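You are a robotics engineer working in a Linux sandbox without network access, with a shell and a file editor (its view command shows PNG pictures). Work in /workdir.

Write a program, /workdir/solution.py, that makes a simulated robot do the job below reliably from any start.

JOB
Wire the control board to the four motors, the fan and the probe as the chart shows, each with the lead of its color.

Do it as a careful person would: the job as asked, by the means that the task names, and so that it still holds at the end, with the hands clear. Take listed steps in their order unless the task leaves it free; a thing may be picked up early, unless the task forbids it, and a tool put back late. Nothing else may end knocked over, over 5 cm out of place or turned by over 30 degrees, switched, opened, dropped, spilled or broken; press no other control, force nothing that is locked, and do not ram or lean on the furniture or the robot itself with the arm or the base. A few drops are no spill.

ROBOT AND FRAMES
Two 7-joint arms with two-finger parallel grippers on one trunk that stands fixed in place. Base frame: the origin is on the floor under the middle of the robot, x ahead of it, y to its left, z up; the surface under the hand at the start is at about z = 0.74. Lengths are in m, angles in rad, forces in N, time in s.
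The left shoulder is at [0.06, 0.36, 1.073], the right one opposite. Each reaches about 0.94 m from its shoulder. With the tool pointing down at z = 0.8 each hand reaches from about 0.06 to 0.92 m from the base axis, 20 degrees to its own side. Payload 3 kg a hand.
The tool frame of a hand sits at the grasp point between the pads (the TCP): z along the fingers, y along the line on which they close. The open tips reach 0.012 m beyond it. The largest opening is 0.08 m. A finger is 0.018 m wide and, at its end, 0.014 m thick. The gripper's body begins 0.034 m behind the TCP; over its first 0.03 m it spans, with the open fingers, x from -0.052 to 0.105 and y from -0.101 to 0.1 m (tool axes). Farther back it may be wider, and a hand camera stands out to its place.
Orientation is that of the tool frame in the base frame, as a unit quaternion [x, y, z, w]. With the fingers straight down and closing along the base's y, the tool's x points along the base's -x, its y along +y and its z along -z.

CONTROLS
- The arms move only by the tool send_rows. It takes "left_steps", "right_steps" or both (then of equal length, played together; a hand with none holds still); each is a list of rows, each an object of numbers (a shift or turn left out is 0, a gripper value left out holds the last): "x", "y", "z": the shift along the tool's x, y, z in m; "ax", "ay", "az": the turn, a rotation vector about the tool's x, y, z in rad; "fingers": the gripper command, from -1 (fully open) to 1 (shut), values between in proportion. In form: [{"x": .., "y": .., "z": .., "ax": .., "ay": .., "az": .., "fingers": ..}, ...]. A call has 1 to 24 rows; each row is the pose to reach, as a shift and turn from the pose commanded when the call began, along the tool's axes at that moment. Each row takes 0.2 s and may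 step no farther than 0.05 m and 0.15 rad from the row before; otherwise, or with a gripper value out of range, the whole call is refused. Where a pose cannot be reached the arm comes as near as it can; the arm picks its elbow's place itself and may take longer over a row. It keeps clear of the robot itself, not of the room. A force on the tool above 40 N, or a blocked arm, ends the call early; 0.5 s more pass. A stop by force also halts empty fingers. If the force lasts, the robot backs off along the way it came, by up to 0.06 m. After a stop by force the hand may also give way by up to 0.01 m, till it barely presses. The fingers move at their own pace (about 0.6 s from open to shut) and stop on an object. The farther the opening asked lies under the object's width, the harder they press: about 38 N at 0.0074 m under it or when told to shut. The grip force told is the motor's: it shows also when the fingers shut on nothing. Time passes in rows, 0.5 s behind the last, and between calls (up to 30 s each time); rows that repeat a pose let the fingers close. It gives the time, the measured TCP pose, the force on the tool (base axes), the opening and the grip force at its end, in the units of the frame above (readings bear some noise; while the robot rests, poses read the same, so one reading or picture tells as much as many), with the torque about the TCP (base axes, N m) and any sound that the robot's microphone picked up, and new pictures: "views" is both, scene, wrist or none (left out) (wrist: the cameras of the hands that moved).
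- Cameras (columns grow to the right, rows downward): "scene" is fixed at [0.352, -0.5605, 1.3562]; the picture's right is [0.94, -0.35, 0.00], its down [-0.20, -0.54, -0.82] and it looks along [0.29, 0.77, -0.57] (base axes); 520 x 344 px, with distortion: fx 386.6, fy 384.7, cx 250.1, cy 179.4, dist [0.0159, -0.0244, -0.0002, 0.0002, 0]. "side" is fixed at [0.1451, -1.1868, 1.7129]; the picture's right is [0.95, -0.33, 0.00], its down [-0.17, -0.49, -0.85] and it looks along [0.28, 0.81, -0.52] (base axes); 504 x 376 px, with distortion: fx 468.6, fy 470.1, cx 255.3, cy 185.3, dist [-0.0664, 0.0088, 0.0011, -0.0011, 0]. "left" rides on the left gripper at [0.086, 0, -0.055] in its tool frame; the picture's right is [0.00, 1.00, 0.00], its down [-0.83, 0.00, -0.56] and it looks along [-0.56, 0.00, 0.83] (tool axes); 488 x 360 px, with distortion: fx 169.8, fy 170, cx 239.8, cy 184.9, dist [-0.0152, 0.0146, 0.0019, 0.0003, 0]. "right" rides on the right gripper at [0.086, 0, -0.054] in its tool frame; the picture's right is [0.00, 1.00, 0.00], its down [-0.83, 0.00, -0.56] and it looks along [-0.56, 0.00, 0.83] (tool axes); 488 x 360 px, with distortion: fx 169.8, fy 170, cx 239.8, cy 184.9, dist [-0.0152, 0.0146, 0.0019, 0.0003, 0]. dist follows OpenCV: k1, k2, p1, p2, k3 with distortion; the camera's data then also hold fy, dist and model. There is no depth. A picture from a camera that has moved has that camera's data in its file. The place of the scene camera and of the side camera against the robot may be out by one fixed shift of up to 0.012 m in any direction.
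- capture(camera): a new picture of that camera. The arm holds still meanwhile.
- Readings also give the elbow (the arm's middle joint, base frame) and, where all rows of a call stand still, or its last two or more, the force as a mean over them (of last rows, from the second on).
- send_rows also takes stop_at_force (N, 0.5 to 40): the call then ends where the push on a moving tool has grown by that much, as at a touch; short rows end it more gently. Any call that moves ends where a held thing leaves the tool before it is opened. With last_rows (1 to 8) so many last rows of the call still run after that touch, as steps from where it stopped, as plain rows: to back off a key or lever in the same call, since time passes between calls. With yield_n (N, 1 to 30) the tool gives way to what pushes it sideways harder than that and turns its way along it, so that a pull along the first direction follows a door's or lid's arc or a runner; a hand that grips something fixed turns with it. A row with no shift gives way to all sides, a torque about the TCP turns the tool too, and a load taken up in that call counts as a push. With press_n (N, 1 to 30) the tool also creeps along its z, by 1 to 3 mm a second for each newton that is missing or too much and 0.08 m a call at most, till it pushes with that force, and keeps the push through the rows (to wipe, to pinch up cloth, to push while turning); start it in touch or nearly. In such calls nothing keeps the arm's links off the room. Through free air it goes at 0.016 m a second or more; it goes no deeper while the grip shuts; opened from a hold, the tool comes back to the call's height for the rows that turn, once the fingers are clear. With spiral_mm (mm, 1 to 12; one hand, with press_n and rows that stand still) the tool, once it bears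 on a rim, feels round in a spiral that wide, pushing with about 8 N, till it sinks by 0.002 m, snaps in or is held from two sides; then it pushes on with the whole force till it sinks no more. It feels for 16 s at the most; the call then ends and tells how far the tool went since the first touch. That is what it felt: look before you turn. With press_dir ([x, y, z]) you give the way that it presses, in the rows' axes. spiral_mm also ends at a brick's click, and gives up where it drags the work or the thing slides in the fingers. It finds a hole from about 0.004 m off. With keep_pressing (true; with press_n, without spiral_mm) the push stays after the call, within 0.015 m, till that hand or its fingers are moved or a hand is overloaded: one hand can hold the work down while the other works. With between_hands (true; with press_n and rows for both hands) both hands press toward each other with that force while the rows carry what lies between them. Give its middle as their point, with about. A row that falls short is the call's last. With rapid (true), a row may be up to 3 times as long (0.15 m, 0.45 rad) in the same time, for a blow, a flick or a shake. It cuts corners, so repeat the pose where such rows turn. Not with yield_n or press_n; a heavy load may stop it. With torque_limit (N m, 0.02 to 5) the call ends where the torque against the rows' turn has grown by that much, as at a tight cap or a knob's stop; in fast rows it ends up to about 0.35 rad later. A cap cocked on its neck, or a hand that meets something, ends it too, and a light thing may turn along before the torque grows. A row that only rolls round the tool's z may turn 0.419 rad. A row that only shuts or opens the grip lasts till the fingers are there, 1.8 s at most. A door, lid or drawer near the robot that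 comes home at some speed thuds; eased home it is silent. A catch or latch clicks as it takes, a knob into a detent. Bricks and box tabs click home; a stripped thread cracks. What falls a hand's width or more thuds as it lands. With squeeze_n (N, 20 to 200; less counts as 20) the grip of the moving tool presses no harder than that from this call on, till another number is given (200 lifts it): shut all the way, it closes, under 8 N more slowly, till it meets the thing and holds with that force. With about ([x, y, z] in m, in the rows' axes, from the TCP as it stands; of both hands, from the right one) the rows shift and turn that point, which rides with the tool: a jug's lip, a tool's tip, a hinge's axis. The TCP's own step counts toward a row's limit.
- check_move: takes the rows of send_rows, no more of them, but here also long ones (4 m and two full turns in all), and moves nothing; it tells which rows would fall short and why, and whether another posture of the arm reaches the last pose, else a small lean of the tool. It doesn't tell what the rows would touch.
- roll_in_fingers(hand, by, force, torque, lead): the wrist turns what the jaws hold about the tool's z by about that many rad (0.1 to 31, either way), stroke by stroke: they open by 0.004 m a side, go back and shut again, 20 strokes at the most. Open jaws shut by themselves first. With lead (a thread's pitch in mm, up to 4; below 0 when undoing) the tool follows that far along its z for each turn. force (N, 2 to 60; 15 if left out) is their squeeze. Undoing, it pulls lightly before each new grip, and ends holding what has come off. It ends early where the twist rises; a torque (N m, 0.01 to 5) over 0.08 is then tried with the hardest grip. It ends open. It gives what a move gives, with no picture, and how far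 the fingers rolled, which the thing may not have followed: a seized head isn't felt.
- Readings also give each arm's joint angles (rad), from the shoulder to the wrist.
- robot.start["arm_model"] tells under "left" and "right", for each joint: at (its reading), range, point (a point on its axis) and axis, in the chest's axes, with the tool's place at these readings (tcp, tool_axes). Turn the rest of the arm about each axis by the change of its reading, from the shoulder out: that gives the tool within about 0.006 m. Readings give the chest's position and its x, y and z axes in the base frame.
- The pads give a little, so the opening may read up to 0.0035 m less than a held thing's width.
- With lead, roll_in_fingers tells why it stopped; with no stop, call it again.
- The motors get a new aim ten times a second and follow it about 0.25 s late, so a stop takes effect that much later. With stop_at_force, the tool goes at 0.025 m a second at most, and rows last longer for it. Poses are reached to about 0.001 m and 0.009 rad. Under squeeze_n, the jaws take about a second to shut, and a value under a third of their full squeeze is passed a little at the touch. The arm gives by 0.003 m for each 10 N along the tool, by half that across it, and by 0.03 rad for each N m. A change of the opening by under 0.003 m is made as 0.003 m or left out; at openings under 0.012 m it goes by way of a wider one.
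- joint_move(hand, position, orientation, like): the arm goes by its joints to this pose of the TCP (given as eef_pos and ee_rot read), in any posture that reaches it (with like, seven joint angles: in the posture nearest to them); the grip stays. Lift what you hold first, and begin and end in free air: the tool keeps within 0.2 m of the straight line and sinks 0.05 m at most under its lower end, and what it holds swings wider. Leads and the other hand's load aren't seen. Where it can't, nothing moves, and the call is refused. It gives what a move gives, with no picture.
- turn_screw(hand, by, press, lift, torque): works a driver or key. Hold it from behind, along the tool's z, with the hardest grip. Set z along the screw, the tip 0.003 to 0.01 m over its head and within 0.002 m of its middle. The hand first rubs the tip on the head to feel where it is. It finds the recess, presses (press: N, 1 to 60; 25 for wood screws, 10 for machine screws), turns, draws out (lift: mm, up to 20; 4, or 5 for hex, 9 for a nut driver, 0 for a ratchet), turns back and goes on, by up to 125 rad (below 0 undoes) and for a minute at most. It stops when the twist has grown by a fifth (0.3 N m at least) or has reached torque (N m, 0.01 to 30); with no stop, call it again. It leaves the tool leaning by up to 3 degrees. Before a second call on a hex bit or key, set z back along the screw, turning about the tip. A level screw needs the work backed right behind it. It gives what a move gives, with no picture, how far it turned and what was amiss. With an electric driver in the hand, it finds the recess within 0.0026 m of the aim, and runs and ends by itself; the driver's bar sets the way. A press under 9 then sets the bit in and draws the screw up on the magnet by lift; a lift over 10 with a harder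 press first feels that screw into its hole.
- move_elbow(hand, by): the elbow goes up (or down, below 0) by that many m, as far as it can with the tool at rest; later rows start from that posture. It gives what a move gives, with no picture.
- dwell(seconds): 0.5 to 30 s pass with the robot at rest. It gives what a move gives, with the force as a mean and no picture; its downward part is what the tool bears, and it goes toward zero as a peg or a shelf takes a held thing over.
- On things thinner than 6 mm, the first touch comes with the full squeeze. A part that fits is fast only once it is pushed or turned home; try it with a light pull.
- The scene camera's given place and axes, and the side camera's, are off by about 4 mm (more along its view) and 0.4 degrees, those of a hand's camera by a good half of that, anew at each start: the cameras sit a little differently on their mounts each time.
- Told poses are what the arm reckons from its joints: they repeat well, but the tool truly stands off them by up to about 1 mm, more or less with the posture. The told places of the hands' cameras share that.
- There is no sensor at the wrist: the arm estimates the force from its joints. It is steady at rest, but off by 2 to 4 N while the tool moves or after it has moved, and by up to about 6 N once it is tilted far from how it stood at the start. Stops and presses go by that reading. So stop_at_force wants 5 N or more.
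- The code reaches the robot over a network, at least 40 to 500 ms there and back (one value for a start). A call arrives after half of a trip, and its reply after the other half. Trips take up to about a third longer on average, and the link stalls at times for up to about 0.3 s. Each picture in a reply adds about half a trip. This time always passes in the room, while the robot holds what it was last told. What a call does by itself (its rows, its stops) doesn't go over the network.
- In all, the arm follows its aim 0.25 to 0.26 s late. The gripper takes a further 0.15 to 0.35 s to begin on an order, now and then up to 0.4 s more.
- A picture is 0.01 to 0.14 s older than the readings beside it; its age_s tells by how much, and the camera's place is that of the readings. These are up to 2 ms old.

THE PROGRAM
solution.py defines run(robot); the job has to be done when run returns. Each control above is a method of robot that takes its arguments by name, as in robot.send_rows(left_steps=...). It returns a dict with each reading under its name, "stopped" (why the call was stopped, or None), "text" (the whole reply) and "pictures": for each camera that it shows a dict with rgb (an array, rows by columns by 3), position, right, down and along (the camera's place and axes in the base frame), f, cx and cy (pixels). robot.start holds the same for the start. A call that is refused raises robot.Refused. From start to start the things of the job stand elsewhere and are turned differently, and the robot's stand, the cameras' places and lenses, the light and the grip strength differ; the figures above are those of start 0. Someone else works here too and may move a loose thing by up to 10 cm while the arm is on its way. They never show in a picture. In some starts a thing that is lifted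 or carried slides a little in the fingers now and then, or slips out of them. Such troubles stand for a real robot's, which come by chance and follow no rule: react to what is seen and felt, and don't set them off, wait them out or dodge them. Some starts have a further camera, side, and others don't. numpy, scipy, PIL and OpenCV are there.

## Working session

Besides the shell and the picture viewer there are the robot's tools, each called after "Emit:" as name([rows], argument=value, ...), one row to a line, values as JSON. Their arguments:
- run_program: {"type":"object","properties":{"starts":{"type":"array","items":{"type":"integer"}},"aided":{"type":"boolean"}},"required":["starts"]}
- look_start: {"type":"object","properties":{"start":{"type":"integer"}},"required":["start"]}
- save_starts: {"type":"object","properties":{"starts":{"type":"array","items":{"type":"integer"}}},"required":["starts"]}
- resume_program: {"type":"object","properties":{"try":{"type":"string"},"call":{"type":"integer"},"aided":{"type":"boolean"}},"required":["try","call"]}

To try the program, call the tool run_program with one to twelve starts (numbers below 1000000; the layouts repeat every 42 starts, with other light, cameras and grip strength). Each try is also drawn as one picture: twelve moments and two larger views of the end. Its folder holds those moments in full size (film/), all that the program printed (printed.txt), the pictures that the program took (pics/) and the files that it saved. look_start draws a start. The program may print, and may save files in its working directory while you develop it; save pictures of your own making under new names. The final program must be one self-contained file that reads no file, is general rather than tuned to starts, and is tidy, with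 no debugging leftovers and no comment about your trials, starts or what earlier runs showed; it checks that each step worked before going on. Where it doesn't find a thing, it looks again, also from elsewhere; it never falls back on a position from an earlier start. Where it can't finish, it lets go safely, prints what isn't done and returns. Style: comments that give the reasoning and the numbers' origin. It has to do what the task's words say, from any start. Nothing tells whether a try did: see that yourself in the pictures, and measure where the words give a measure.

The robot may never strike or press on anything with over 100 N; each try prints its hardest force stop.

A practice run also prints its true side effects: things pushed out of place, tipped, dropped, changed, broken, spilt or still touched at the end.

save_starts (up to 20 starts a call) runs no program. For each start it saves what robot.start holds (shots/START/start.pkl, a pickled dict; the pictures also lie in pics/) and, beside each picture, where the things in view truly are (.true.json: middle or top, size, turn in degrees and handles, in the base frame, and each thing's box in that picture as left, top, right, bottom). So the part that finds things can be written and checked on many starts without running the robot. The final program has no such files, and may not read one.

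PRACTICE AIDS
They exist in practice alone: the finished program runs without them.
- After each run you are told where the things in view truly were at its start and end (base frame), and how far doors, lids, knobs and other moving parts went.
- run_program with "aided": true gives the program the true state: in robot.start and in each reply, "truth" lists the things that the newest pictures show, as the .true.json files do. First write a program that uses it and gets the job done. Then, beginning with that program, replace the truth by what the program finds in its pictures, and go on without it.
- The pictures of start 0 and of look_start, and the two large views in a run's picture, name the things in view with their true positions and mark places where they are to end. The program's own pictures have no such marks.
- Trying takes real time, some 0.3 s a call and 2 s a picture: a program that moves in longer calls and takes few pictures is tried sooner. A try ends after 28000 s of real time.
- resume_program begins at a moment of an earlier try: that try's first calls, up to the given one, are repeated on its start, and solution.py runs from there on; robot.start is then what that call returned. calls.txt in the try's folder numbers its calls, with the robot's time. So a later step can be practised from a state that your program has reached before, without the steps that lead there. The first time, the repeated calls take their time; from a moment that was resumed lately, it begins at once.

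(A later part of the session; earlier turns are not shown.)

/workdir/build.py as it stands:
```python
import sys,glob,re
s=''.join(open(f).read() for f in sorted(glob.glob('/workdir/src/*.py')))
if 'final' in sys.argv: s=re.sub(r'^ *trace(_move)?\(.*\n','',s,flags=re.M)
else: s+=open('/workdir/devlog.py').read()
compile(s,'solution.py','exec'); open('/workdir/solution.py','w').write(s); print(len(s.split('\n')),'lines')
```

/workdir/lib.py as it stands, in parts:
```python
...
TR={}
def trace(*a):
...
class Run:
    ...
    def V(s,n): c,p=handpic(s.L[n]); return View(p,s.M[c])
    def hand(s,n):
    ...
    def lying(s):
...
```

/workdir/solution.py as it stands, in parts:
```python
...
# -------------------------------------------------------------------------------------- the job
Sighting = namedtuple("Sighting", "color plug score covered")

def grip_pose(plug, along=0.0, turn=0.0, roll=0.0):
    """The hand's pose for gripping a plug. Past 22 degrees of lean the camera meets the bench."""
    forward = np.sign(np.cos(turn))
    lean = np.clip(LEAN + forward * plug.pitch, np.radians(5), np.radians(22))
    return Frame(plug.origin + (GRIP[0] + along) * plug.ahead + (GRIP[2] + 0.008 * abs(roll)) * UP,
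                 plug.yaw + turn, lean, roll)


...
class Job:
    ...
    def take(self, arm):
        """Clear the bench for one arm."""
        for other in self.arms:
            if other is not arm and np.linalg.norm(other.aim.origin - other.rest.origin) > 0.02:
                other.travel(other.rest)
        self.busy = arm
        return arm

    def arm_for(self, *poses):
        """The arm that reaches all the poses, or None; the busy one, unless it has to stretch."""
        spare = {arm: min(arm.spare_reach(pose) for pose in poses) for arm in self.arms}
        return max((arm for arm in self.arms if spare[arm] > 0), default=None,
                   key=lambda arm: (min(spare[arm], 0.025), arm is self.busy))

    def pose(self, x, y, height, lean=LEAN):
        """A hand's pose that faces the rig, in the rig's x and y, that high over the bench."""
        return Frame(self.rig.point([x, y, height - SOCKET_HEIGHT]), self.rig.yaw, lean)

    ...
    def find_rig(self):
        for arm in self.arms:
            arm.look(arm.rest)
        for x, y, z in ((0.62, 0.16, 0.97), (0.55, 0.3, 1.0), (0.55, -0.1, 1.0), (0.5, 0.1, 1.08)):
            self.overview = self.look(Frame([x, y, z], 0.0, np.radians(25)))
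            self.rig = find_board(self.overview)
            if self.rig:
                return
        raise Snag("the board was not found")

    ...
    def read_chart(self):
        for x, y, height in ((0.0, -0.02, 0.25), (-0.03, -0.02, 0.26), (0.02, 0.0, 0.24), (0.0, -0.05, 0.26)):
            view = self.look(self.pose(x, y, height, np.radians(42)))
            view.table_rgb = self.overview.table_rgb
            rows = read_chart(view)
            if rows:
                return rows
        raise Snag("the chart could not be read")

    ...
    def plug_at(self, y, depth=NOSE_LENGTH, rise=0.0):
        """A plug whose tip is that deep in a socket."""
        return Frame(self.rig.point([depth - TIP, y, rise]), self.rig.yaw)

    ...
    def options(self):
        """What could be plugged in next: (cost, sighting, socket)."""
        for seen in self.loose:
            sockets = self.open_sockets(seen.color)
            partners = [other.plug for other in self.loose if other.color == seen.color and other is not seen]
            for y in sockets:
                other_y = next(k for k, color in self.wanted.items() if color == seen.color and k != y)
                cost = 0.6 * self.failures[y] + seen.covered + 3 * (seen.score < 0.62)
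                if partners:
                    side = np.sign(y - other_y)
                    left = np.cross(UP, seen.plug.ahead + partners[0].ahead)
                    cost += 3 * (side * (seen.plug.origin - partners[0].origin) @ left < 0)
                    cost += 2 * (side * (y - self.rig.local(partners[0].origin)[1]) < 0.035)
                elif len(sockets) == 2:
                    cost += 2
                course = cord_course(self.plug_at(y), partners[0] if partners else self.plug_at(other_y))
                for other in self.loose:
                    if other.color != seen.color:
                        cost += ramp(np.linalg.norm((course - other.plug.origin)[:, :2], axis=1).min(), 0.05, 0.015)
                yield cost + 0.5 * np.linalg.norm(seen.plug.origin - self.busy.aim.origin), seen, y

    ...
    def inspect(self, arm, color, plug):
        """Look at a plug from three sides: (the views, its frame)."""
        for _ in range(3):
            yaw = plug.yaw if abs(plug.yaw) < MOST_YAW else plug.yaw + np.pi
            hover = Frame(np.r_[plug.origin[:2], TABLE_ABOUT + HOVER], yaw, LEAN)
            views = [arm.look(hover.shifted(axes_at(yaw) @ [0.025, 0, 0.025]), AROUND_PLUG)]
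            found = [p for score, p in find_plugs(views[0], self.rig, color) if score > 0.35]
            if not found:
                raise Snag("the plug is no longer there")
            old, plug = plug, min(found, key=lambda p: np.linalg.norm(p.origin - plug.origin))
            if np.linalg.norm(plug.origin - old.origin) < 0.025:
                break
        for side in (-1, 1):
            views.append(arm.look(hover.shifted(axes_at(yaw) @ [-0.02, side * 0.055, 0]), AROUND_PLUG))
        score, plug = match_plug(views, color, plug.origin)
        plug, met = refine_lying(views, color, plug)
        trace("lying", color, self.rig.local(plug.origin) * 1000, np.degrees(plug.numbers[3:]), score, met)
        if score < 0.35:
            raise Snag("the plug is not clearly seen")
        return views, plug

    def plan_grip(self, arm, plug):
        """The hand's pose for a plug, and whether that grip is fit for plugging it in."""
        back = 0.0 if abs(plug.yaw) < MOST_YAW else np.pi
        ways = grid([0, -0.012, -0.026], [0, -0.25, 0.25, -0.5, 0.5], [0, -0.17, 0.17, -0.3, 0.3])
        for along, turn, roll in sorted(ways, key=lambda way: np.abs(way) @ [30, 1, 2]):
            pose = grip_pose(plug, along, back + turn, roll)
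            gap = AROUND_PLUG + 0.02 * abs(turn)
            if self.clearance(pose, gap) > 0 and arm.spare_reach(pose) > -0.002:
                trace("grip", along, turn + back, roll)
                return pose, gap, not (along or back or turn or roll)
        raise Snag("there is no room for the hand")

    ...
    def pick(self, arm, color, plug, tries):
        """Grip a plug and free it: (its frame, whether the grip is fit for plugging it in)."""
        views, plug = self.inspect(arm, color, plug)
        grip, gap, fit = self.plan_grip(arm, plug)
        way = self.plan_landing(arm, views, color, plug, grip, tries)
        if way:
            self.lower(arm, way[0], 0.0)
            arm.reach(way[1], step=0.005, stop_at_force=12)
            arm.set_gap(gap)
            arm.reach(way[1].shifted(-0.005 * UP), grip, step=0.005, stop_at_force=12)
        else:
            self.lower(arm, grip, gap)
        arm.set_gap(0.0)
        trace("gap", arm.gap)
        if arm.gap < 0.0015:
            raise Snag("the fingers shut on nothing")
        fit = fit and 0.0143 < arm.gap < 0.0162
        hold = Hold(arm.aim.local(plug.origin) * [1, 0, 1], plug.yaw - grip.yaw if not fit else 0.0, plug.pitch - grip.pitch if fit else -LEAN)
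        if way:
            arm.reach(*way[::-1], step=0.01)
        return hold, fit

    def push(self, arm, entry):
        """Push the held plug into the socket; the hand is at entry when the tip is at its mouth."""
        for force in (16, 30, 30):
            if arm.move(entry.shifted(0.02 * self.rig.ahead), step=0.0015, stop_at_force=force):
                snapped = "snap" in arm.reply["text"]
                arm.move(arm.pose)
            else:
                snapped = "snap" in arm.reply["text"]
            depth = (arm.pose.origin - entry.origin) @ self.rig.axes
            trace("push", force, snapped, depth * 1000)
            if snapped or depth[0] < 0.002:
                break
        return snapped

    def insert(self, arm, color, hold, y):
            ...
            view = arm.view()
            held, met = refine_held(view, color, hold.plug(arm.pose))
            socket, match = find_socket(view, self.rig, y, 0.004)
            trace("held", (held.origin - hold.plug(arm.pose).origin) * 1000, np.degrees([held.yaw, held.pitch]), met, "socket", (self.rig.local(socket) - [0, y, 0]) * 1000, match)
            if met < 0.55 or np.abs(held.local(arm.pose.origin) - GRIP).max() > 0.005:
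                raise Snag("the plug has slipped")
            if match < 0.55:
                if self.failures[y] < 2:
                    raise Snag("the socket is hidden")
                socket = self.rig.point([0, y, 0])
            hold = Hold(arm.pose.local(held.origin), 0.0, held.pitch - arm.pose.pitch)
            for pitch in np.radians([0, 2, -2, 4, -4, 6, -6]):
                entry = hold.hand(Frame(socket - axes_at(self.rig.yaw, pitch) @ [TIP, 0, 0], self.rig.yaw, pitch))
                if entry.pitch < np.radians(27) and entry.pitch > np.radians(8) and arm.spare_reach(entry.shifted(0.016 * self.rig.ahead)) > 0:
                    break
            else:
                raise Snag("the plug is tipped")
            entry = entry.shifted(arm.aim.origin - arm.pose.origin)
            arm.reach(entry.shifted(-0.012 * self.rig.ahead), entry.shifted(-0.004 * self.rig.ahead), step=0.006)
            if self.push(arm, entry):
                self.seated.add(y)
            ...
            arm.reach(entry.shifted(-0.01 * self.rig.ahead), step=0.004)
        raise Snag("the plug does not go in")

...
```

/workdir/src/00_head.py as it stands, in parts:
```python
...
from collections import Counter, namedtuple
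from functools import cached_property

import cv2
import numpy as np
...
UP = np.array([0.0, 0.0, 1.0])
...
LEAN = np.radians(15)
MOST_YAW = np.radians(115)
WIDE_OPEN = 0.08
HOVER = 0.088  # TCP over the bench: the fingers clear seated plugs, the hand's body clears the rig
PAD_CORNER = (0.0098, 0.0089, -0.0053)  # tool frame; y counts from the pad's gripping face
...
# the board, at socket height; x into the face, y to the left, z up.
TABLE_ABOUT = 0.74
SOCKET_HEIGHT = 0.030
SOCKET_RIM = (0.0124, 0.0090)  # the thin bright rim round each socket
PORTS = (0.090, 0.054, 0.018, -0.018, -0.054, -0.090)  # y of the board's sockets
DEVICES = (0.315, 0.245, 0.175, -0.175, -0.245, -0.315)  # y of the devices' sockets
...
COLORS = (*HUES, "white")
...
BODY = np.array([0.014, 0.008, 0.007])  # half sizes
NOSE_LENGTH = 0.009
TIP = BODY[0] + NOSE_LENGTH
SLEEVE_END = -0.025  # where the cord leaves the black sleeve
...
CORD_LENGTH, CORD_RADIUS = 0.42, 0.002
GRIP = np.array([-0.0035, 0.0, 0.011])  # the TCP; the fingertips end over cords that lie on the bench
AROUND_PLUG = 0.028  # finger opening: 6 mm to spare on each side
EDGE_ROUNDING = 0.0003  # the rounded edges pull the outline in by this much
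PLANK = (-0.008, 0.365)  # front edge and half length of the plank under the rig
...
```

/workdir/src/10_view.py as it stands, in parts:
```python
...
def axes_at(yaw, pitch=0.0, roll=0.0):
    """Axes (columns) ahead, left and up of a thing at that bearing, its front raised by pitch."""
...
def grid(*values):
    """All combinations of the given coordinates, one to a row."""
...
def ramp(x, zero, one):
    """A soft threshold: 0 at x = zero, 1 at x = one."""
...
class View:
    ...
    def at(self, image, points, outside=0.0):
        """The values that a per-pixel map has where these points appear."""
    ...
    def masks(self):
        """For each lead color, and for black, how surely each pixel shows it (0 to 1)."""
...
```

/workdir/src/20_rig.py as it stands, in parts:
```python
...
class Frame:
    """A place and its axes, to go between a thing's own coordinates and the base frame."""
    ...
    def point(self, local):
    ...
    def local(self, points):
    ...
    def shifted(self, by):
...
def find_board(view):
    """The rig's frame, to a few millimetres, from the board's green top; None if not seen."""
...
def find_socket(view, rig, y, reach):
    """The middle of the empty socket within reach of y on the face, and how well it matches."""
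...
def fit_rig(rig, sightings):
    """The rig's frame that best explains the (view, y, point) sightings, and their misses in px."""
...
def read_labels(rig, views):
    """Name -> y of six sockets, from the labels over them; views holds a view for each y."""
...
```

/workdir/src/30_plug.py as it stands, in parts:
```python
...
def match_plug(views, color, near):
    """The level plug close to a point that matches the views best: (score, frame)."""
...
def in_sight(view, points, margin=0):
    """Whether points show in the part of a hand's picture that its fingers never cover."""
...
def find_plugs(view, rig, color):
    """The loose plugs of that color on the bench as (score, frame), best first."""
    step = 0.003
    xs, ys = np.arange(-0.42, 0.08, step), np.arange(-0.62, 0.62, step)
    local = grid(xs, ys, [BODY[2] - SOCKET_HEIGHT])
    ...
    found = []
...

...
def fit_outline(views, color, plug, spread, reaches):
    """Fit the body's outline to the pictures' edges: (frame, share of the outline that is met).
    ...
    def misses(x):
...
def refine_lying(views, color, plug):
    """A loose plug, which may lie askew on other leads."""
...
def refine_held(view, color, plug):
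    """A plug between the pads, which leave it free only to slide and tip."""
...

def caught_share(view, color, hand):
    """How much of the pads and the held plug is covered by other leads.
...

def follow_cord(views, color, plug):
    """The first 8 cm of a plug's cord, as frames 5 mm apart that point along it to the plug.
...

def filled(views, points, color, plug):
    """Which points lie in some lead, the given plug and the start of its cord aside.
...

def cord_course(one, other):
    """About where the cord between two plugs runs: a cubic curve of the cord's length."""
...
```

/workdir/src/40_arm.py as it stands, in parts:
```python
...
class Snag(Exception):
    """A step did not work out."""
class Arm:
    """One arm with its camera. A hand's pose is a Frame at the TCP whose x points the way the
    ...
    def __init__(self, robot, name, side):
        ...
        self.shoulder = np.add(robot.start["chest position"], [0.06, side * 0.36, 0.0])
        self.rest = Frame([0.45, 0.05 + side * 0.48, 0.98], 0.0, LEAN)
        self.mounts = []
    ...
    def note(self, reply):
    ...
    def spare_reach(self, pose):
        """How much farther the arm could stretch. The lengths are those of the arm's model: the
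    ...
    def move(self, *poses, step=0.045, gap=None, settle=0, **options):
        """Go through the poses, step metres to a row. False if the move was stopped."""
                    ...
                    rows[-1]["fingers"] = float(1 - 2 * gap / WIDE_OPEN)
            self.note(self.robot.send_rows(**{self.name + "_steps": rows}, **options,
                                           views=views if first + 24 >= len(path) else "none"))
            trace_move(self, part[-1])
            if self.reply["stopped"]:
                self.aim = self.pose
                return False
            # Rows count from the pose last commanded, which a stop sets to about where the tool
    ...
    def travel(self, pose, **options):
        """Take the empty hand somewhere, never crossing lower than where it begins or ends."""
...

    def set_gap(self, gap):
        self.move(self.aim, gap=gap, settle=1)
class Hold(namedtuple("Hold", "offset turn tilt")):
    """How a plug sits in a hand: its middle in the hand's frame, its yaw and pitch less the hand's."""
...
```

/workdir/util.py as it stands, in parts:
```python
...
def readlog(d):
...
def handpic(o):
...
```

```bash
cd /workdir; cat t_elbow.py; python - <<'E'
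from lib import *
L=readlog('runs/009_start10')
o=L[0]; print(list(o.keys()))
for c in ('left','right'):
    m=o['arm_model'][c]; print(c, m if not isinstance(m,dict) else {k:v for k,v in m.items() if k!='joints'})
    for j in (m['joints'] if 'joints' in m else []): print('  ',j)
for n in (3,5,8,9,10,27,40,41,42,43,95,96,97,99,142):
    o=L[n]; c=handpic(o)[0]; print(n,c,np.array(o[c+'_eef_pos']),np.array(o[c+'_joint angles']),np.array(o[c+'_elbow']))
E
```

```text
from lib import *
import sys
for d in sorted(sum((glob.glob(f'runs/{int(a):03d}_*') for a in sys.argv[1:]),[])):
    L=readlog(d)
    if len(L)<50: continue
    r=[]
    for c,s in (('left',1),('right',-1)):
        S=[]
        for n,o in L.items():
            p,R=pose(o,c); w=p-0.207*R[:,2]-[.06,s*.36,1.073]; l=np.cross(UP,w); l/=np.linalg.norm(l)
            S.append([n,s*(np.array(o[c+'_elbow'])-[.06,s*.36,1.073])@l,s*o[c+'_elbow'][1],o[c+'_elbow'][0],p[0],p[1],np.degrees(Rotation.from_matrix(R@np.diag([-1,1,-1])).as_euler('ZYX')[0])])
        S=np.array(S); r+=[c,S[S[:,1].argmax()],round(S[:,1].min(),2)]
    print(d[5:],*r)
['stopped', 'text', 'time', 'left_eef_pos', 'left_ee_rot', 'left_force', 'left_ft_torque', 'left_finger_gap', 'left_finger_force', 'left_joint angles', 'left_elbow', 'right_eef_pos', 'right_ee_rot', 'right_force', 'right_ft_torque', 'right_finger_gap', 'right_finger_force', 'right_joint angles', 'right_elbow', 'chest position', 'chest axes', 'pictures', 'arm_model', '_name', '_kw']
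left {'at': [-0.13003, -0.50353, -0.0082, 2.57541, -0.00471, 1.07006, -0.13544], 'range': [[-2.86234, 2.86234], [-1.72788, 1.72788], [-2.86234, 2.86234], [0.10472, 3.03687], [-2.86234, 2.86234], [-0.57596, 3.12414], [-3.64774, 2.07694]], 'point': [[0.06, 0.36, 0.0], [0.06, 0.36, 0.0], [-0.0912, 0.3402, 0.2768], [-0.0196, 0.3503, 0.3166], [0.3533, 0.4013, 0.2045], [0.3533, 0.4013, 0.2045], [0.4405, 0.4132, 0.0975]], 'axis': [[0.0, 0.0, -1.0], [-0.1296, 0.9916, 0.0], [0.4784, 0.0625, -0.8759], [-0.1368, 0.9906, -0.004], [-0.8691, -0.1181, 0.4803], [-0.1345, 0.9909, 0.0002], [0.0003, -0.0001, 1.0]], 'slides': [False, False, False, False, False, False, False], 'tcp': [0.4405, 0.4132, -0.0025], 'tool_axes': [[-1.0, 0.0006, 0.0003], [0.0006, 1.0, 0.0001], [-0.0003, 0.0001, -1.0]]}
right {'at': [0.33807, 0.17104, 0.09425, 1.74899, -0.0171, 1.22208, 0.43668], 'range': [[-2.86234, 2.86234], [-1.72788, 1.72788], [-2.86234, 2.86234], [0.10472, 3.03687], [-2.86234, 2.86234], [-0.57596, 3.12414], [-3.64774, 2.07694]], 'point': [[0.06, -0.36, 0.0], [0.06, -0.36, 0.0], [0.1108, -0.3421, 0.3114], [0.1845, -0.308, 0.2974], [0.5377, -0.1447, 0.2438], [0.5377, -0.1447, 0.2438], [0.6175, -0.1074, 0.1368]], 'axis': [[0.0, 0.0, 1.0], [-0.3317, 0.9434, 0.0], [0.1607, 0.0565, 0.9854], [-0.4177, 0.9085, 0.016], [0.8516, 0.3976, -0.3415], [-0.423, 0.9061, 0.0], [0.0003, 0.0001, -1.0]], 'slides': [False, False, False, False, False, False, False], 'tcp': [0.6175, -0.1074, 0.0368], 'tool_axes': [[-1.0, 0.0, -0.0003], [0.0, 1.0, 0.0001], [0.0003, 0.0001, -1.0]]}
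3 left [0.62 0.16 0.97] [ 0.04  0.16  0.28  2.29 -0.57  0.33  0.82] [0.19 0.33 1.37]
5 left [0.74 0.42 0.82] [-0.51  0.73  0.41  1.83 -0.54  0.41  0.23] [0.31 0.46 1.26]
8 left [ 0.59 -0.14  0.93] [ 0.45  0.66  0.41  1.59 -0.6   0.83  1.15] [0.27 0.22 1.28]
9 left [0.59 0.18 0.93] [-0.06  0.17  0.38  2.35 -0.37  0.41  0.63] [0.19 0.34 1.37]
10 left [0.59 0.5  0.93] [-0.5   0.13  0.24  2.4   0.12  0.36 -0.37] [0.18 0.4  1.38]
27 left [0.63 0.23 0.93] [-0.07  0.23  0.28  2.28 -0.3   0.4   0.46] [0.21 0.35 1.36]
40 left [0.63 0.17 0.93] [ 0.06  0.26  0.25  2.21 -0.33  0.45  0.58] [0.22 0.33 1.36]
41 left [0.59 0.18 0.93] [ 0.06  0.16  0.26  2.35 -0.32  0.4   0.59] [0.19 0.33 1.37]
42 left [ 0.59 -0.14  0.93] [ 0.53  0.63  0.31  1.61 -0.52  0.79  1.11] [0.26 0.21 1.28]
43 left [0.59 0.5  0.93] [-0.38  0.13  0.12  2.4   0.16  0.36 -0.4 ] [0.18 0.4  1.38]
95 right [0.63 0.17 0.93] [ 0.71  0.79  0.1   1.3  -0.33  0.89  0.97] [ 0.27 -0.17  1.24]
96 right [0.59 0.18 0.93] [ 0.75  0.71  0.1   1.45 -0.35  0.83  1.03] [ 0.25 -0.17  1.26]
97 right [ 0.59 -0.14  0.93] [ 0.36  0.19  0.04  2.3  -0.26  0.42  0.62] [ 0.19 -0.31  1.37]
99 left [0.59 0.5  0.93] [ 0.56  0.2  -0.8   2.38  0.5   0.41 -0.64] [0.19 0.35 1.37]
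142 left [0.63 0.17 0.93] [ 1.08  0.34 -0.74  2.21  0.31  0.44  0.13] [0.19 0.24 1.35]
```

```bash
cd /workdir; cp src/50_job.py tmp/50_job_run9.py; python - <<'E'
import re
s=open('src/30_plug.py').read()
a=s.index('def caught_share'); b=s.index('def follow_cord')
s=s[:a]+'''def cord_in_fingers(view, color, hand):
    """Whether another lead runs between the fingers: on its way out it covers a pad or the plug."""
    spots = grid([-PAD_CORNER[0]], np.arange(-0.015, 0.0151, 0.0005), np.arange(-0.008, 0.013, 0.0005))
    spots = hand.point(spots[(spots[:, 2] < 0.002) | (np.abs(spots[:, 1]) > BODY[1])])
    # A cord across one pad covers 0.06 of these spots.
    return any(view.at(view.masks[name], spots).mean() > 0.025 for name in COLORS if name != color)


'''+s[b:]
a=s.index('def filled'); b=s.index('def cord_course')
s=s[:a]+'''def in_other_leads(views, color, points):
    """Which points lie in a lead of another color: all views that see them show it there."""
    seen = np.array([in_sight(view, points) for view in views])
    taken = np.zeros(len(points), bool)
    for name in set(COLORS) - {color}:
        shows = np.array([view.at(view.masks[name], points) > 0.3 for view in views])
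        taken |= (shows | ~seen).all(0)
    return taken & (seen.sum(0) > 1)


'''+s[b:]
s=s.replace('np.arange(-0.42, 0.08, step), np.arange(-0.62, 0.62, step)','np.arange(-BENCH_DEPTH, 0.08, step), np.arange(-0.62, 0.62, step)')
open('src/30_plug.py','w').write(s)

s=open('src/00_head.py').read()
s=s.replace('AROUND_PLUG = 0.028  # finger opening: 6 mm to spare on each side','AROUND_PLUG = 0.023  # finger opening: 3.5 mm to spare on each side, too little for a cord\nAROUND_CORD = 0.014')
s=s.replace('TABLE_ABOUT = 0.74\n','TABLE_ABOUT = 0.74\nBENCH_DEPTH = 0.32  # the bench ends a little farther than this in front of the sockets\n')
s=s.replace('from functools import cached_property\n','from functools import cached_property\nfrom itertools import combinations, permutations\n')
open('src/00_head.py','w').write(s)

s=open('src/40_arm.py').read()
s=s.replace('Frame([0.45, 0.05 + side * 0.48, 0.98], 0.0, LEAN)','Frame([0.6, side * 0.47, 1.0], 0.0, LEAN)')
s=s.replace('''            self.note(self.robot.send_rows(**{self.name + "_steps": rows}, **options,
                                           views=views if first + 24 >= len(path) else "none"))
''','''            try:
                self.note(self.robot.send_rows(**{self.name + "_steps": rows}, **options,
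                                               views=views if first + 24 >= len(path) else "none"))
            except self.robot.Refused as refusal:
                raise Snag(f"a move was refused: {refusal}") from refusal
''')
s=s.replace('''    def set_gap(self''','''    def tuck_elbow(self):
        """Move by move the elbow wanders; bring it back a little inward, away from the room."""
        joints = np.array(self.reply[self.name + "_joint angles"])
        drift = joints[2] - ELBOW_TWIST
        if abs(drift) > 0.25:
            joints[[0, 2]] += drift, -drift
            orientation = Rotation.from_matrix(self.aim.axes @ self.TOOL).as_quat()
            with suppress(self.robot.Refused):
                self.note(self.robot.joint_move(hand=self.name, position=self.aim.origin.tolist(),
                                                orientation=orientation.tolist(), like=joints.tolist()))
            trace("tuck", self.name, drift, np.array(self.reply[self.name + "_joint angles"]) * 100, (self.pose.numbers - self.aim.numbers) * 1000)

    def set_gap(self''')
open('src/40_arm.py','w').write(s)
s=open('src/00_head.py').read()
s=s.replace('from functools','from contextlib import suppress\nfrom functools')
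s=s.replace('WIDE_OPEN = 0.08\n','ELBOW_TWIST = -0.2  # the third joint; below zero the elbow leans inward\nWIDE_OPEN = 0.08\n')
open('src/00_head.py','w').write(s)
E
cat > src/50_job.py <<'E'


# -------------------------------------------------------------------------------------- the job
Sighting = namedtuple("Sighting", "color plug score")
Grip = namedtuple("Grip", "cost pose gap on_body")


def grip_pose(plug, turn=0.0, roll=0.0):
    """The hand's pose for gripping a plug. Past 22 degrees of lean the camera meets the bench."""
    lean = np.clip(LEAN + np.sign(np.cos(turn)) * plug.pitch, np.radians(5), np.radians(22))
    return Frame(plug.origin + GRIP[0] * plug.ahead + (GRIP[2] + 0.008 * abs(roll)) * UP,
                 plug.yaw + turn, lean, roll)


def about_face(yaw):
    """The half turn that the hand needs for a thing that points back at the robot, else 0."""
    return 0.0 if abs(yaw) < MOST_YAW else np.pi


def hand_points(gap):
    """Points on the fingers and under the hand's body and camera, in the hand's frame."""
    fingers = [grid([-0.009, 0, 0.009], side * (gap / 2 + np.linspace(0, thick, 3)), [z])
               for side in (-1, 1) for thick, z in ((0.014, -0.012), (0.014, 0.002), (0.026, 0.02))]
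    return np.vstack([grid([-0.03, 0, 0.035], np.linspace(-0.1, 0.1, 21), [0.034]),
                      grid([-0.105, -0.07], np.linspace(-0.025, 0.025, 5), [0.034]), *fingers])


class Job:
    def __init__(self, robot):
        self.arms = Arm(robot, "left", 1), Arm(robot, "right", -1)
        self.busy = self.arms[0]
        self.rig = None
        self.probe = None  # its y
        self.wanted = {}  # a socket's y -> the color of its lead
        self.seated = set()
        self.tries = Counter()  # by socket
        self.spent = {}  # by socket: whether the grip that last led to nothing was on the body
        self.loose = []  # the loose plugs, as last seen
        self.overview = None

    # ---- sharing the bench between the arms
    def take(self, arm):
        """Clear the bench for one arm."""
        for other in self.arms:
            if other is not arm and np.linalg.norm(other.aim.origin - other.rest.origin) > 0.02:
                other.travel(other.rest)
        self.busy = arm
        return arm

    def arm_for(self, *poses):
        """The arm that reaches all the poses, or None; the busy one, unless it has to stretch."""
        spare = {arm: min(arm.spare_reach(pose) for pose in poses) for arm in self.arms}
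        return max((arm for arm in self.arms if spare[arm] > 0), default=None,
                   key=lambda arm: (min(spare[arm], 0.025), arm is self.busy))

    def nearest_arm(self, pose):
        return max(self.arms, key=lambda arm: arm.spare_reach(pose))

    def pose(self, x, y, height, lean=LEAN):
        """A hand's pose that faces the rig, in the rig's x and y, that high over the bench."""
        return Frame(self.rig.point([x, y, height - SOCKET_HEIGHT]), self.rig.yaw, lean)

    def look(self, pose):
        return self.take(self.arm_for(pose) or self.nearest_arm(pose)).look(pose)

    # ---- what is to be wired
    def find_rig(self):
        for arm in self.arms:
            arm.look(arm.rest)
            arm.tuck_elbow()
        for x, y, z in ((0.62, 0.16, 0.97), (0.55, 0.3, 1.0), (0.55, -0.1, 1.0), (0.5, 0.1, 1.08)):
            self.overview = self.look(Frame([x, y, z], 0.0, np.radians(25)))
            self.rig = find_board(self.overview)
            if self.rig:
                return
        raise Snag("the board was not found")

    def face_views(self, back=0.02, aside=0.0):
        """For each socket a close picture that shows it."""
        views = {}
        for group in (DEVICES[:3], PORTS, DEVICES[3:]):
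            view = self.look(self.pose(-back, np.mean(group) + aside, 0.085))
            views.update({y: view for y in group})
        return views

    def read_sockets(self):
        """Measure the rig closely; gives name -> y for the board's ports and for the devices."""
        for back, aside in ((0.02, 0.0), (0.03, 0.015), (0.015, -0.015), (0.045, 0.0)):
            views = self.face_views(back, aside)
            # The middle sockets come first: there a wrong turn of the rig matters least.
            for ys, reach in ((PORTS[2:4], 0.012), (PORTS, 0.008), (PORTS + DEVICES, 0.006)):
                found = [(views[y], y, *find_socket(views[y], self.rig, y, reach)) for y in ys]
                found = [sighting[:3] for sighting in found if sighting[3] > 0.4]
                if found:
                    self.rig, misses = fit_rig(self.rig, found)
            trace("rig", self.rig.origin * 1000, self.rig.yaw, misses.max())
            labels = [read_labels(self.rig, {y: views[y] for y in ys}) for ys in (PORTS, DEVICES)]
            if len(found) > 8 and all(labels):
                return labels
        raise Snag("the sockets and their labels could not be made out")

    def read_chart(self):
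        for x, y, height in ((0.0, -0.02, 0.25), (-0.03, -0.02, 0.26), (0.02, 0.0, 0.24), (0.0, -0.05, 0.26)):
            view = self.look(self.pose(x, y, height, np.radians(42)))
            view.table_rgb = self.overview.table_rgb
            rows = read_chart(view)
            if rows:
                return rows
        raise Snag("the chart could not be read")

    def sockets(self, color):
        return sorted(y for y, wanted in self.wanted.items() if wanted == color)

    def open_sockets(self, color):
        return [y for y in self.sockets(color) if y not in self.seated]

    def plug_at(self, y, depth=NOSE_LENGTH, rise=0.0):
        """A plug whose tip is that deep in a socket."""
        return Frame(self.rig.point([depth - TIP, y, rise]), self.rig.yaw)

    # ---- which plug is next
    def scan(self, x, y, height=0.19, lean=LEAN):
        """Look down on the bench from there, and bring the list of loose plugs up to date."""
        view = self.overview = self.look(self.pose(x, y, height, lean))
        self.busy.tuck_elbow()
        loose = []
        for color in filter(self.open_sockets, COLORS):
            found = [Sighting(color, plug, score) for score, plug in find_plugs(view, self.rig, color) if score > 0.4]
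            found += [old for old in self.loose if old.color == color and not in_sight(view, old.plug.origin, 40)
                      and all(np.linalg.norm(old.plug.origin - new.plug.origin) > 0.03 for new in found)]
            # Among plugs that are sure enough the fresh sightings stay in front.
            loose += sorted(found, key=lambda seen: -min(seen.score, SURE))[:len(self.open_sockets(color))]
        self.loose = loose
        trace("scan", [(s.color, *np.r_[self.rig.local(s.plug.origin)[:2] * 1000, np.degrees(s.plug.yaw), s.score * 100].round().astype(int).tolist()) for s in loose])

    def search(self, *station):
        """Scan along the bench till no plug is missing."""
        here = self.rig.local(self.busy.aim.origin)[1]
        for y in sorted((-0.3, 0.0, 0.3), key=lambda y: abs(y - here)):
            if len(self.loose) < len(self.wanted) - len(self.seated):
                self.scan(station[0], y, *station[1:])

    def other_end(self, seen, y):
        """The plug at the other end of a lead whose given plug is to go into socket y."""
        return next((other.plug for other in self.loose if other.color == seen.color and other is not seen),
                    self.plug_at(sum(self.sockets(seen.color)) - y))

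    def hindrance(self, first, then):
        """How much wiring one lead gets in the way of another, by covering or brushing its plugs."""
        final = cord_course(*map(self.plug_at, self.sockets(first)))
        ends = [seen.plug for seen in self.loose if seen.color == first]
        now = cord_course(*sorted(ends, key=lambda plug: plug.origin[1])) if len(ends) == 2 else final
        cost = 0.0
        for seen in self.loose:
            if seen.color == then:
                gaps = np.linalg.norm((np.linspace(final, now, 12) - seen.plug.origin)[..., :2], axis=2).min(1)
                cost += ramp(gaps[0], 0.04, 0.012) + 0.4 * ramp(gaps.min(), 0.025, 0.012)
        return cost

    def options(self):
        """What could be plugged in next: (cost, sighting, socket)."""
        colors = {seen.color for seen in self.loose}
        hindrances = {pair: self.hindrance(*pair) for pair in permutations(colors, 2)}
        orders = {order: sum(map(hindrances.get, combinations(order, 2))) for order in permutations(colors)}
        for seen in self.loose:
            sockets = self.open_sockets(seen.color)
            for y in sockets:
                partner = self.other_end(seen, y)
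                cost = min(total for order, total in orders.items() if order[0] == seen.color)
                cost += 1.5 * max(self.tries[y] - 2, 0) + 4 * ramp(seen.score, 0.5, 0.4)
                cost += np.linalg.norm(partner.origin - self.plug_at(y).origin)  # a long pull drags it
                if len(sockets) == 2:
                    # A lead is finished before the next is begun. Its left plug goes to the left
                    # socket, so the cord has no curl, and neither plug is carried over the other.
                    side = np.sign(y - np.mean(sockets))
                    left = np.cross(UP, seen.plug.ahead + partner.ahead)
                    cost += 2 + 0.5 * (self.tries[y] == 0)
                    cost += 5 * (side * (seen.plug.origin - partner.origin) @ left < 0)
                    cost += 3 * (side * (y - self.rig.local(partner.origin)[1]) < 0.035)
                    cost += 3 * (sum(other.color == seen.color for other in self.loose) < 2)
                if self.tries[y] < MOST_TRIES:
                    yield cost, seen, y

    def choose(self):
        """The next plug and its socket, from a fresh look over it; None if there is none."""
        def best():
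            return min(self.options(), key=lambda option: option[0], default=(None,))[1:]

        for _ in range(3):
            if best():
                x, y, _ = self.rig.local(best()[0].plug.origin)
                self.scan(np.clip(x - 0.04, -0.2, -0.13), y)
            self.search(-0.17)
            if not best():
                self.search(-0.2, 0.24, 0.0)  # from higher up and to the bench's edge
                self.search(-0.08, 0.17, 0.0)  # steeply, into the foot of the rig
            elif abs(best()[0].plug.origin[1] - self.overview.position[1]) < 0.1:
                break
        return best()

    # ---- taking a plug
    def clearance(self, pose, gap=AROUND_PLUG):
        """How far the hand stays over the rig and over the seated and the loose plugs."""
        points = pose.point(hand_points(gap))
        x, y, z = self.rig.local(points).T
        # Front, middle, half width and top of: plank, housings, probe, motor shafts, seated plugs.
        boxes = [(PLANK[0], 0.0, PLANK[1], -0.022), (0.0, 0.0, 0.34, 0.028), (0.008, self.probe, 0.008, 0.072)]
        boxes += [(0.012, at, 0.012, 0.048) for at in DEVICES]
        boxes += [(SLEEVE_END - BODY[0], at, BODY[1], BODY[2]) for at in self.seated]
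        rises = [z[(x > front - 0.003) & (np.abs(y - at) < half + 0.003)] - top for front, at, half, top in boxes]
        for seen in self.loose:
            x, y, z = seen.plug.local(points).T
            rises.append(z[(np.abs(x) < TIP - 0.002) & (np.abs(y) < BODY[1] + 0.001)] - BODY[2])
        return np.min(np.concatenate(rises), initial=1.0)

    def inspect(self, arm, color, plug):
        """Look at a plug from three sides: (the views, its frame)."""
        for _ in range(3):  # it may have been moved meanwhile
            hover = Frame(np.r_[plug.origin[:2], TABLE_ABOUT + HOVER], plug.yaw + about_face(plug.yaw), LEAN)
            level = axes_at(hover.yaw)
            views = [arm.look(hover.shifted(level @ [0.025, 0, 0.025]), AROUND_PLUG)]
            found = [frame for score, frame in find_plugs(views[0], self.rig, color) if score > 0.3]
            if not found:
                raise Snag("the plug is no longer there")
            old, plug = plug, min(found, key=lambda frame: np.linalg.norm(frame.origin - plug.origin))
            if np.linalg.norm(plug.origin - old.origin) < 0.025:
                break
        for side in (-1, 1):
            views.append(arm.look(hover.shifted(level @ [-0.02, side * 0.055, 0]), AROUND_PLUG))
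        score, plug = match_plug(views, color, plug.origin)
        plug, met = refine_lying(views, color, plug)
        trace("lying", color, self.rig.local(plug.origin) * 1000, np.degrees(plug.numbers[3:]), score, met)
        if score < 0.3:
            raise Snag("the plug is not clearly seen")
        return views, plug

    def grips(self, views, color, plug):
        """The ways to take a plug. One that is gripped a little askew rights itself in the pads."""
        for turn, roll, shift in grid([0, -0.25, 0.25, -0.5, 0.5], [0, -0.17, 0.17, -0.3, 0.3], [0, -0.002, 0.002]):
            pose = grip_pose(plug, about_face(plug.yaw) + turn, roll).shifted(shift * plug.axes[:, 1])
            yield Grip(abs(turn) + 2 * abs(roll) + 50 * abs(shift), pose, AROUND_PLUG + 0.022 * abs(turn), True)
        between = grid(np.arange(-0.01, 0.011, 0.004), np.arange(-0.012, 0.013, 0.002), np.arange(-0.011, 0.03, 0.002))
        for spot in follow_cord(views, color, plug):
            pose = Frame(spot.origin + 0.007 * UP, spot.yaw + about_face(spot.yaw), LEAN / 2)
            crowd = in_other_leads(views, color, pose.point(between)).sum()
            yield Grip(1.2 + 10 * np.linalg.norm(spot.origin - plug.origin) + min(0.2 * crowd, 2), pose, AROUND_CORD, False)

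    def pick(self, arm, color, plug, y):
        """Take a plug, by its cord if need be: (how it is held, whether that is fit for plugging in)."""
        views, plug = self.inspect(arm, color, plug)
        grips = [grip for grip in self.grips(views, color, plug)
                 if self.clearance(grip.pose, grip.gap) > 0 and arm.spare_reach(grip.pose) > -0.002]
        if not grips:
            raise Snag("there is no room for the hand")
        grip = min(grips, key=lambda grip: grip.cost + 3 * (grip.on_body == self.spent.get(y)))
        trace("grip", grip.on_body, grip.cost)
        self.spent[y] = grip.on_body
        arm.travel(grip.pose.shifted((TABLE_ABOUT + HOVER - grip.pose.origin[2]) * UP), gap=grip.gap)
        arm.move(grip.pose, step=0.005, stop_at_force=8)
        if arm.pose.origin[2] > grip.pose.origin[2] + 0.007:
            raise Snag("the fingers came down on something")
        arm.set_gap(0.0)
        trace("gap", arm.gap)
        if arm.gap < EMPTY:
            raise Snag("the fingers shut on nothing")
        square = grip.on_body and PLUG_GAPS[0] < arm.gap < PLUG_GAPS[1]
        fit = square and not about_face(plug.yaw)
        offset = arm.aim.local(plug.origin) * [1, not square, 1]
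        return (Hold(offset, 0.0, plug.pitch - grip.pose.pitch) if fit else Hold(offset, plug.yaw - grip.pose.yaw, -LEAN)), fit

    def carry(self, arm, *poses, **options):
        """Take what is held over the other leads to above the poses; a cord that holds stops that."""
        top = self.rig.origin[2] + 0.036
        way = [pose.shifted((top - pose.origin[2]) * UP) for pose in (arm.aim, *poses)]
        return arm.move(*way, step=0.01, stop_at_force=12, **options)

    def put_down(self, arm, seen, partner, hold, y):
        """Lay the held plug on a bare spot from which some arm can take it to socket y."""
        view = self.overview
        leads = np.max([view.masks[name] for name in COLORS if name != seen.color], axis=0)
        patch = grid(np.arange(-0.033, 0.03, 0.003), np.arange(-0.036, 0.037, 0.002), [0])
        weights = np.exp(-0.5 * (patch[:, 1] / 0.016) ** 2)
        yaw = np.clip(-hold.turn, -MOST_YAW, MOST_YAW) + hold.turn
        here, far_end = (self.rig.local(plug.origin) for plug in (hold.plug(arm.aim), partner))
        side = np.sign(y - np.mean(self.sockets(seen.color)))
        options = []
        for spot in grid(np.arange(-0.23, -0.08, 0.02), np.arange(-0.42, 0.43, 0.01), [BODY[2] - SOCKET_HEIGHT]):
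            plug = Frame(self.rig.point(spot), self.rig.yaw + yaw)
            pose = hold.hand(plug)
            pose = Frame(np.r_[pose.origin[:2], plug.origin[2] + GRIP[2]], pose.yaw, LEAN)
            if arm.spare_reach(pose) < 0 or self.clearance(pose) < 0:
                continue
            points = plug.point(patch)
            # Wired cords leave their sleeves at socket height and meet the bench 0.1 m farther on.
            raised = points + np.outer(ramp(self.rig.local(points)[:, 0], -0.14, -0.04) * SOCKET_HEIGHT - 0.005, UP)
            crowd = np.where(in_sight(view, points), np.maximum(view.at(leads, points), view.at(leads, raised)), 0.06)
            cost = (7 * np.average(crowd, weights=weights) + 2 * np.linalg.norm((spot - here)[:2])
                    + np.hypot(spot[0] + 0.14, spot[1] - y)
                    + (side * (spot - far_end)[1] < 0.04) + (np.linalg.norm(spot - far_end) > CORD_LENGTH - 0.06)
                    + 2 * (self.arm_for(grip_pose(plug).shifted([0.02, 0, 0]), self.pushed_home(y)) is None))
            options.append((cost, pose))
        cost, pose = min(options, key=lambda option: option[0])
        trace("put", self.rig.local(pose.origin) * 1000, np.degrees(pose.yaw), cost)
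        self.carry(arm, pose)
        arm.move(arm.aim.shifted((pose.origin - arm.aim.origin) * UP), step=0.005, stop_at_force=8)

    # ---- plugging in
    def pushed_home(self, y):
        """The pose that a hand is sent to for socket y; the arm gives by 8 mm under the push."""
        return grip_pose(self.plug_at(y, NOSE_LENGTH + 0.008))

    def push(self, arm, entry):
        """Push the held plug into the socket; the hand is at entry when the tip is at its mouth."""
        for force in (16, 30, 30):
            arrived = arm.move(entry.shifted(0.02 * self.rig.ahead), step=0.0015, stop_at_force=force)
            snapped = "snap" in arm.reply["text"]
            if arrived:
                arm.move(arm.pose)  # ends the push, as a stop does
            depth = (arm.pose.origin - entry.origin) @ self.rig.axes
            trace("push", force, snapped, depth * 1000)
            if snapped or depth[0] < 0.002:
                break
        return snapped

    def line_up(self, arm, color, hold, y):
        """The hand's pose that has the held plug's tip at the mouth of socket y.

        The plug is held a little low, so that one picture shows it and the socket over it.
        """
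        arm.reach(hold.hand(self.plug_at(y, -0.02, -0.0065)), step=0.012, settle=2, views="wrist")
        view = arm.view()
        held, met = refine_held(view, color, hold.plug(arm.pose))
        socket, match = find_socket(view, self.rig, y, 0.004)
        trace("held", (held.origin - hold.plug(arm.pose).origin) * 1000, np.degrees([held.yaw, held.pitch]), met, "socket", (self.rig.local(socket) - [0, y, 0]) * 1000, match)
        if met < 0.35 or np.abs(held.local(arm.pose.origin) - GRIP).max() > 0.005:
            raise Snag("the plug has slid in the fingers")
        if match < 0.5:
            if self.tries[y] < 3:
                raise Snag("the socket is hidden")
            socket = self.rig.point([0, y, 0])
        hold = Hold(arm.pose.local(held.origin), 0.0, held.pitch - arm.pose.pitch)
        for pitch in np.radians([0, 2, -2, 4, -4, 6, -6]):
            entry = hold.hand(Frame(socket - axes_at(self.rig.yaw, pitch) @ [TIP, 0, 0], self.rig.yaw, pitch))
            if 8 < np.degrees(entry.pitch) < 27 and arm.spare_reach(entry.shifted(0.016 * self.rig.ahead)) > 0:
                return entry.shifted(arm.aim.origin - arm.pose.origin)
        raise Snag("the plug is tipped in the fingers")

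    def insert(self, arm, color, hold, y):
        if not self.carry(arm, *(hold.hand(self.plug_at(y, depth)) for depth in (-0.06, -0.02))):
            raise Snag("the plug did not get to its socket")
        for _ in range(2):
            entry = self.line_up(arm, color, hold, y)
            arm.reach(entry.shifted(-0.012 * self.rig.ahead), entry.shifted(-0.004 * self.rig.ahead), step=0.006)
            if self.push(arm, entry):
                self.seated.add(y)
                return
            arm.reach(entry.shifted(-0.01 * self.rig.ahead), step=0.004)
        raise Snag("the plug does not go in")

    def connect(self, seen, y):
        """Bring a plug into socket y or, failing that, to a better place for the next try."""
        grip = grip_pose(seen.plug)
        arm = self.take(self.arm_for(grip, self.pushed_home(y)) or self.nearest_arm(grip))
        trace("CONNECT", seen.color, y, arm.name)
        partner = self.other_end(seen, y)
        self.loose = [other for other in self.loose if other is not seen]
        hold, fit = self.pick(arm, seen.color, seen.plug, y)
        try:
            if fit and arm.spare_reach(self.pushed_home(y)) > 0:
                self.carry(arm, settle=2, views="wrist")
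                if cord_in_fingers(arm.view(), seen.color, arm.pose):
                    raise Snag("another cord is caught between the fingers")
                del self.spent[y]
                self.insert(arm, seen.color, hold, y)
            elif fit:
                del self.spent[y]
        finally:
            if y not in self.seated and arm.gap > EMPTY:
                self.put_down(arm, seen, partner, hold, y)

    def let_go(self, arm):
        """Open the fingers, no wider than neighbouring plugs allow, and draw them out upward."""
        arm.set_gap(max(AROUND_PLUG, arm.gap + 0.006) if arm.gap < AROUND_PLUG - 0.002 else arm.gap + 0.004)
        arm.move(arm.aim.shifted(max(TABLE_ABOUT + HOVER - arm.aim.origin[2], 0.0) * UP), step=0.015)

    def check(self):
        """Look at the seated plugs; a socket whose plug is gone counts as open again."""
        views = self.face_views()
        for y in sorted(self.seated):
            plug, met = fit_outline([views[y]], self.wanted[y], self.plug_at(y), [0.003, 0.001, 0.001, 0.02, 0.02, 0.02], (5, 3, 1.5))
            trace("CHECK", y, self.wanted[y], self.plug_at(y).local(plug.origin) * 1000, met)

    def run(self):
        self.find_rig()
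        rows = self.read_chart()
        ports, devices = self.read_sockets()
        self.probe = devices["PROBE"]
        for port, color, device in rows:
            self.wanted[ports[port]] = self.wanted[devices[device]] = color
        while len(self.seated) < len(self.wanted) and (choice := self.choose()):
            seen, y = choice
            self.tries[y] += 1
            try:
                self.connect(seen, y)
            except Snag as snag:
                trace("SNAG", seen.color, snag)
            self.let_go(self.busy)
        self.check()
        self.take(None)
        print("RESULT", len(self.seated), sum(self.tries.values()), self.arms[1].reply["time"])


def run(robot):
    Job(robot).run()
E
cat >> src/00_head.py <<'E'
PLUG_GAPS = (0.0143, 0.0162)  # what the opening reads on a plug's body and nothing else
EMPTY = 0.0015  # a cord still reads 0.0025
SURE = 0.65  # no other thing matches a plug this well
MOST_TRIES = 7
E
python build.py; python - <<'E'
from lib import *
import types
# dry planning on all layouts using true places
TR['on']=0
R=Run('9_10')
class Rb: start=R.L[0]; Refused=Exception
j=Job(Rb); j.rig=R.rig; j.probe=-0.315
for c,p,d in zip(('red','yellow','green','blue','orange','white'),PORTS,DEVICES): j.wanted[p]=j.wanted[d]=c
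for a in j.arms: a.tuck_elbow=lambda:None
for n in (8,9,10):
    j.look=lambda pose:R.V(n); j.scan(0,0)
print([(s.color,j.rig.local(s.plug.origin)[:2].round(3).tolist()) for s in j.loose])
while j.loose:
    t=time.time(); c,s,y=min(j.options(),key=lambda o:o[0]); print(round(c,2),s.color,y,round(time.time()-t,2)); j.seated.add(y); j.loose=[k for k in j.loose if k is not s]
for n,c,p in list(R.lying())[:2]:
    t=time.time(); G=list(j.grips([R.V(k) for k in (n-2,n-1,n)],c,p)); print([round(g.cost,1) for g in G if not g.on_body],[j.clearance(g.pose,g.gap) for g in G][:2],time.time()-t)
E
```

```text
1159 lines
[('red', [-0.088, 0.251]), ('red', [-0.094, 0.191]), ('orange', [-0.064, -0.329]), ('orange', [-0.05, -0.385]), ('yellow', [-0.149, 0.383]), ('yellow', [-0.13, 0.326]), ('green', [-0.128, 0.054]), ('green', [-0.137, 0.006]), ('blue', [-0.074, -0.003]), ('blue', [-0.047, 0.05]), ('white', [-0.041, -0.239]), ('white', [-0.049, -0.18])]
4.36 white -0.315 0.02
1.95 white -0.09 0.02
3.26 red 0.315 0.01
0.83 red 0.09 0.01
2.86 blue -0.175 0.01
0.33 blue -0.018 0.01
2.62 green 0.018 0.0
0.16 green 0.175 0.0
2.83 orange -0.054 0.0
0.19 orange -0.245 0.0
2.86 yellow 0.054 0.0
0.19 yellow 0.245 0.0
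[np.float64(1.5), np.float64(1.5), np.float64(1.6), np.float64(1.7), np.float64(1.7), np.float64(1.7), np.float64(1.8), np.float64(1.8), np.float64(1.9), np.float64(1.9), np.float64(2.0), np.float64(2.0), np.float64(2.1), np.float64(2.1), np.float64(2.2), np.float64(2.2)] [np.float64(-0.028647640457876367), np.float64(-0.0285778594300815)] 0.19795966148376465
[np.float64(1.5), np.float64(1.6), np.float64(1.6), np.float64(1.6), np.float64(1.7), np.float64(1.7), np.float64(1.8), np.float64(1.8), np.float64(1.9), np.float64(1.9), np.float64(2.0), np.float64(2.0), np.float64(2.1), np.float64(2.1), np.float64(2.2), np.float64(2.2)] [np.float64(1.0), np.float64(1.0)] 0.15494680404663086
```

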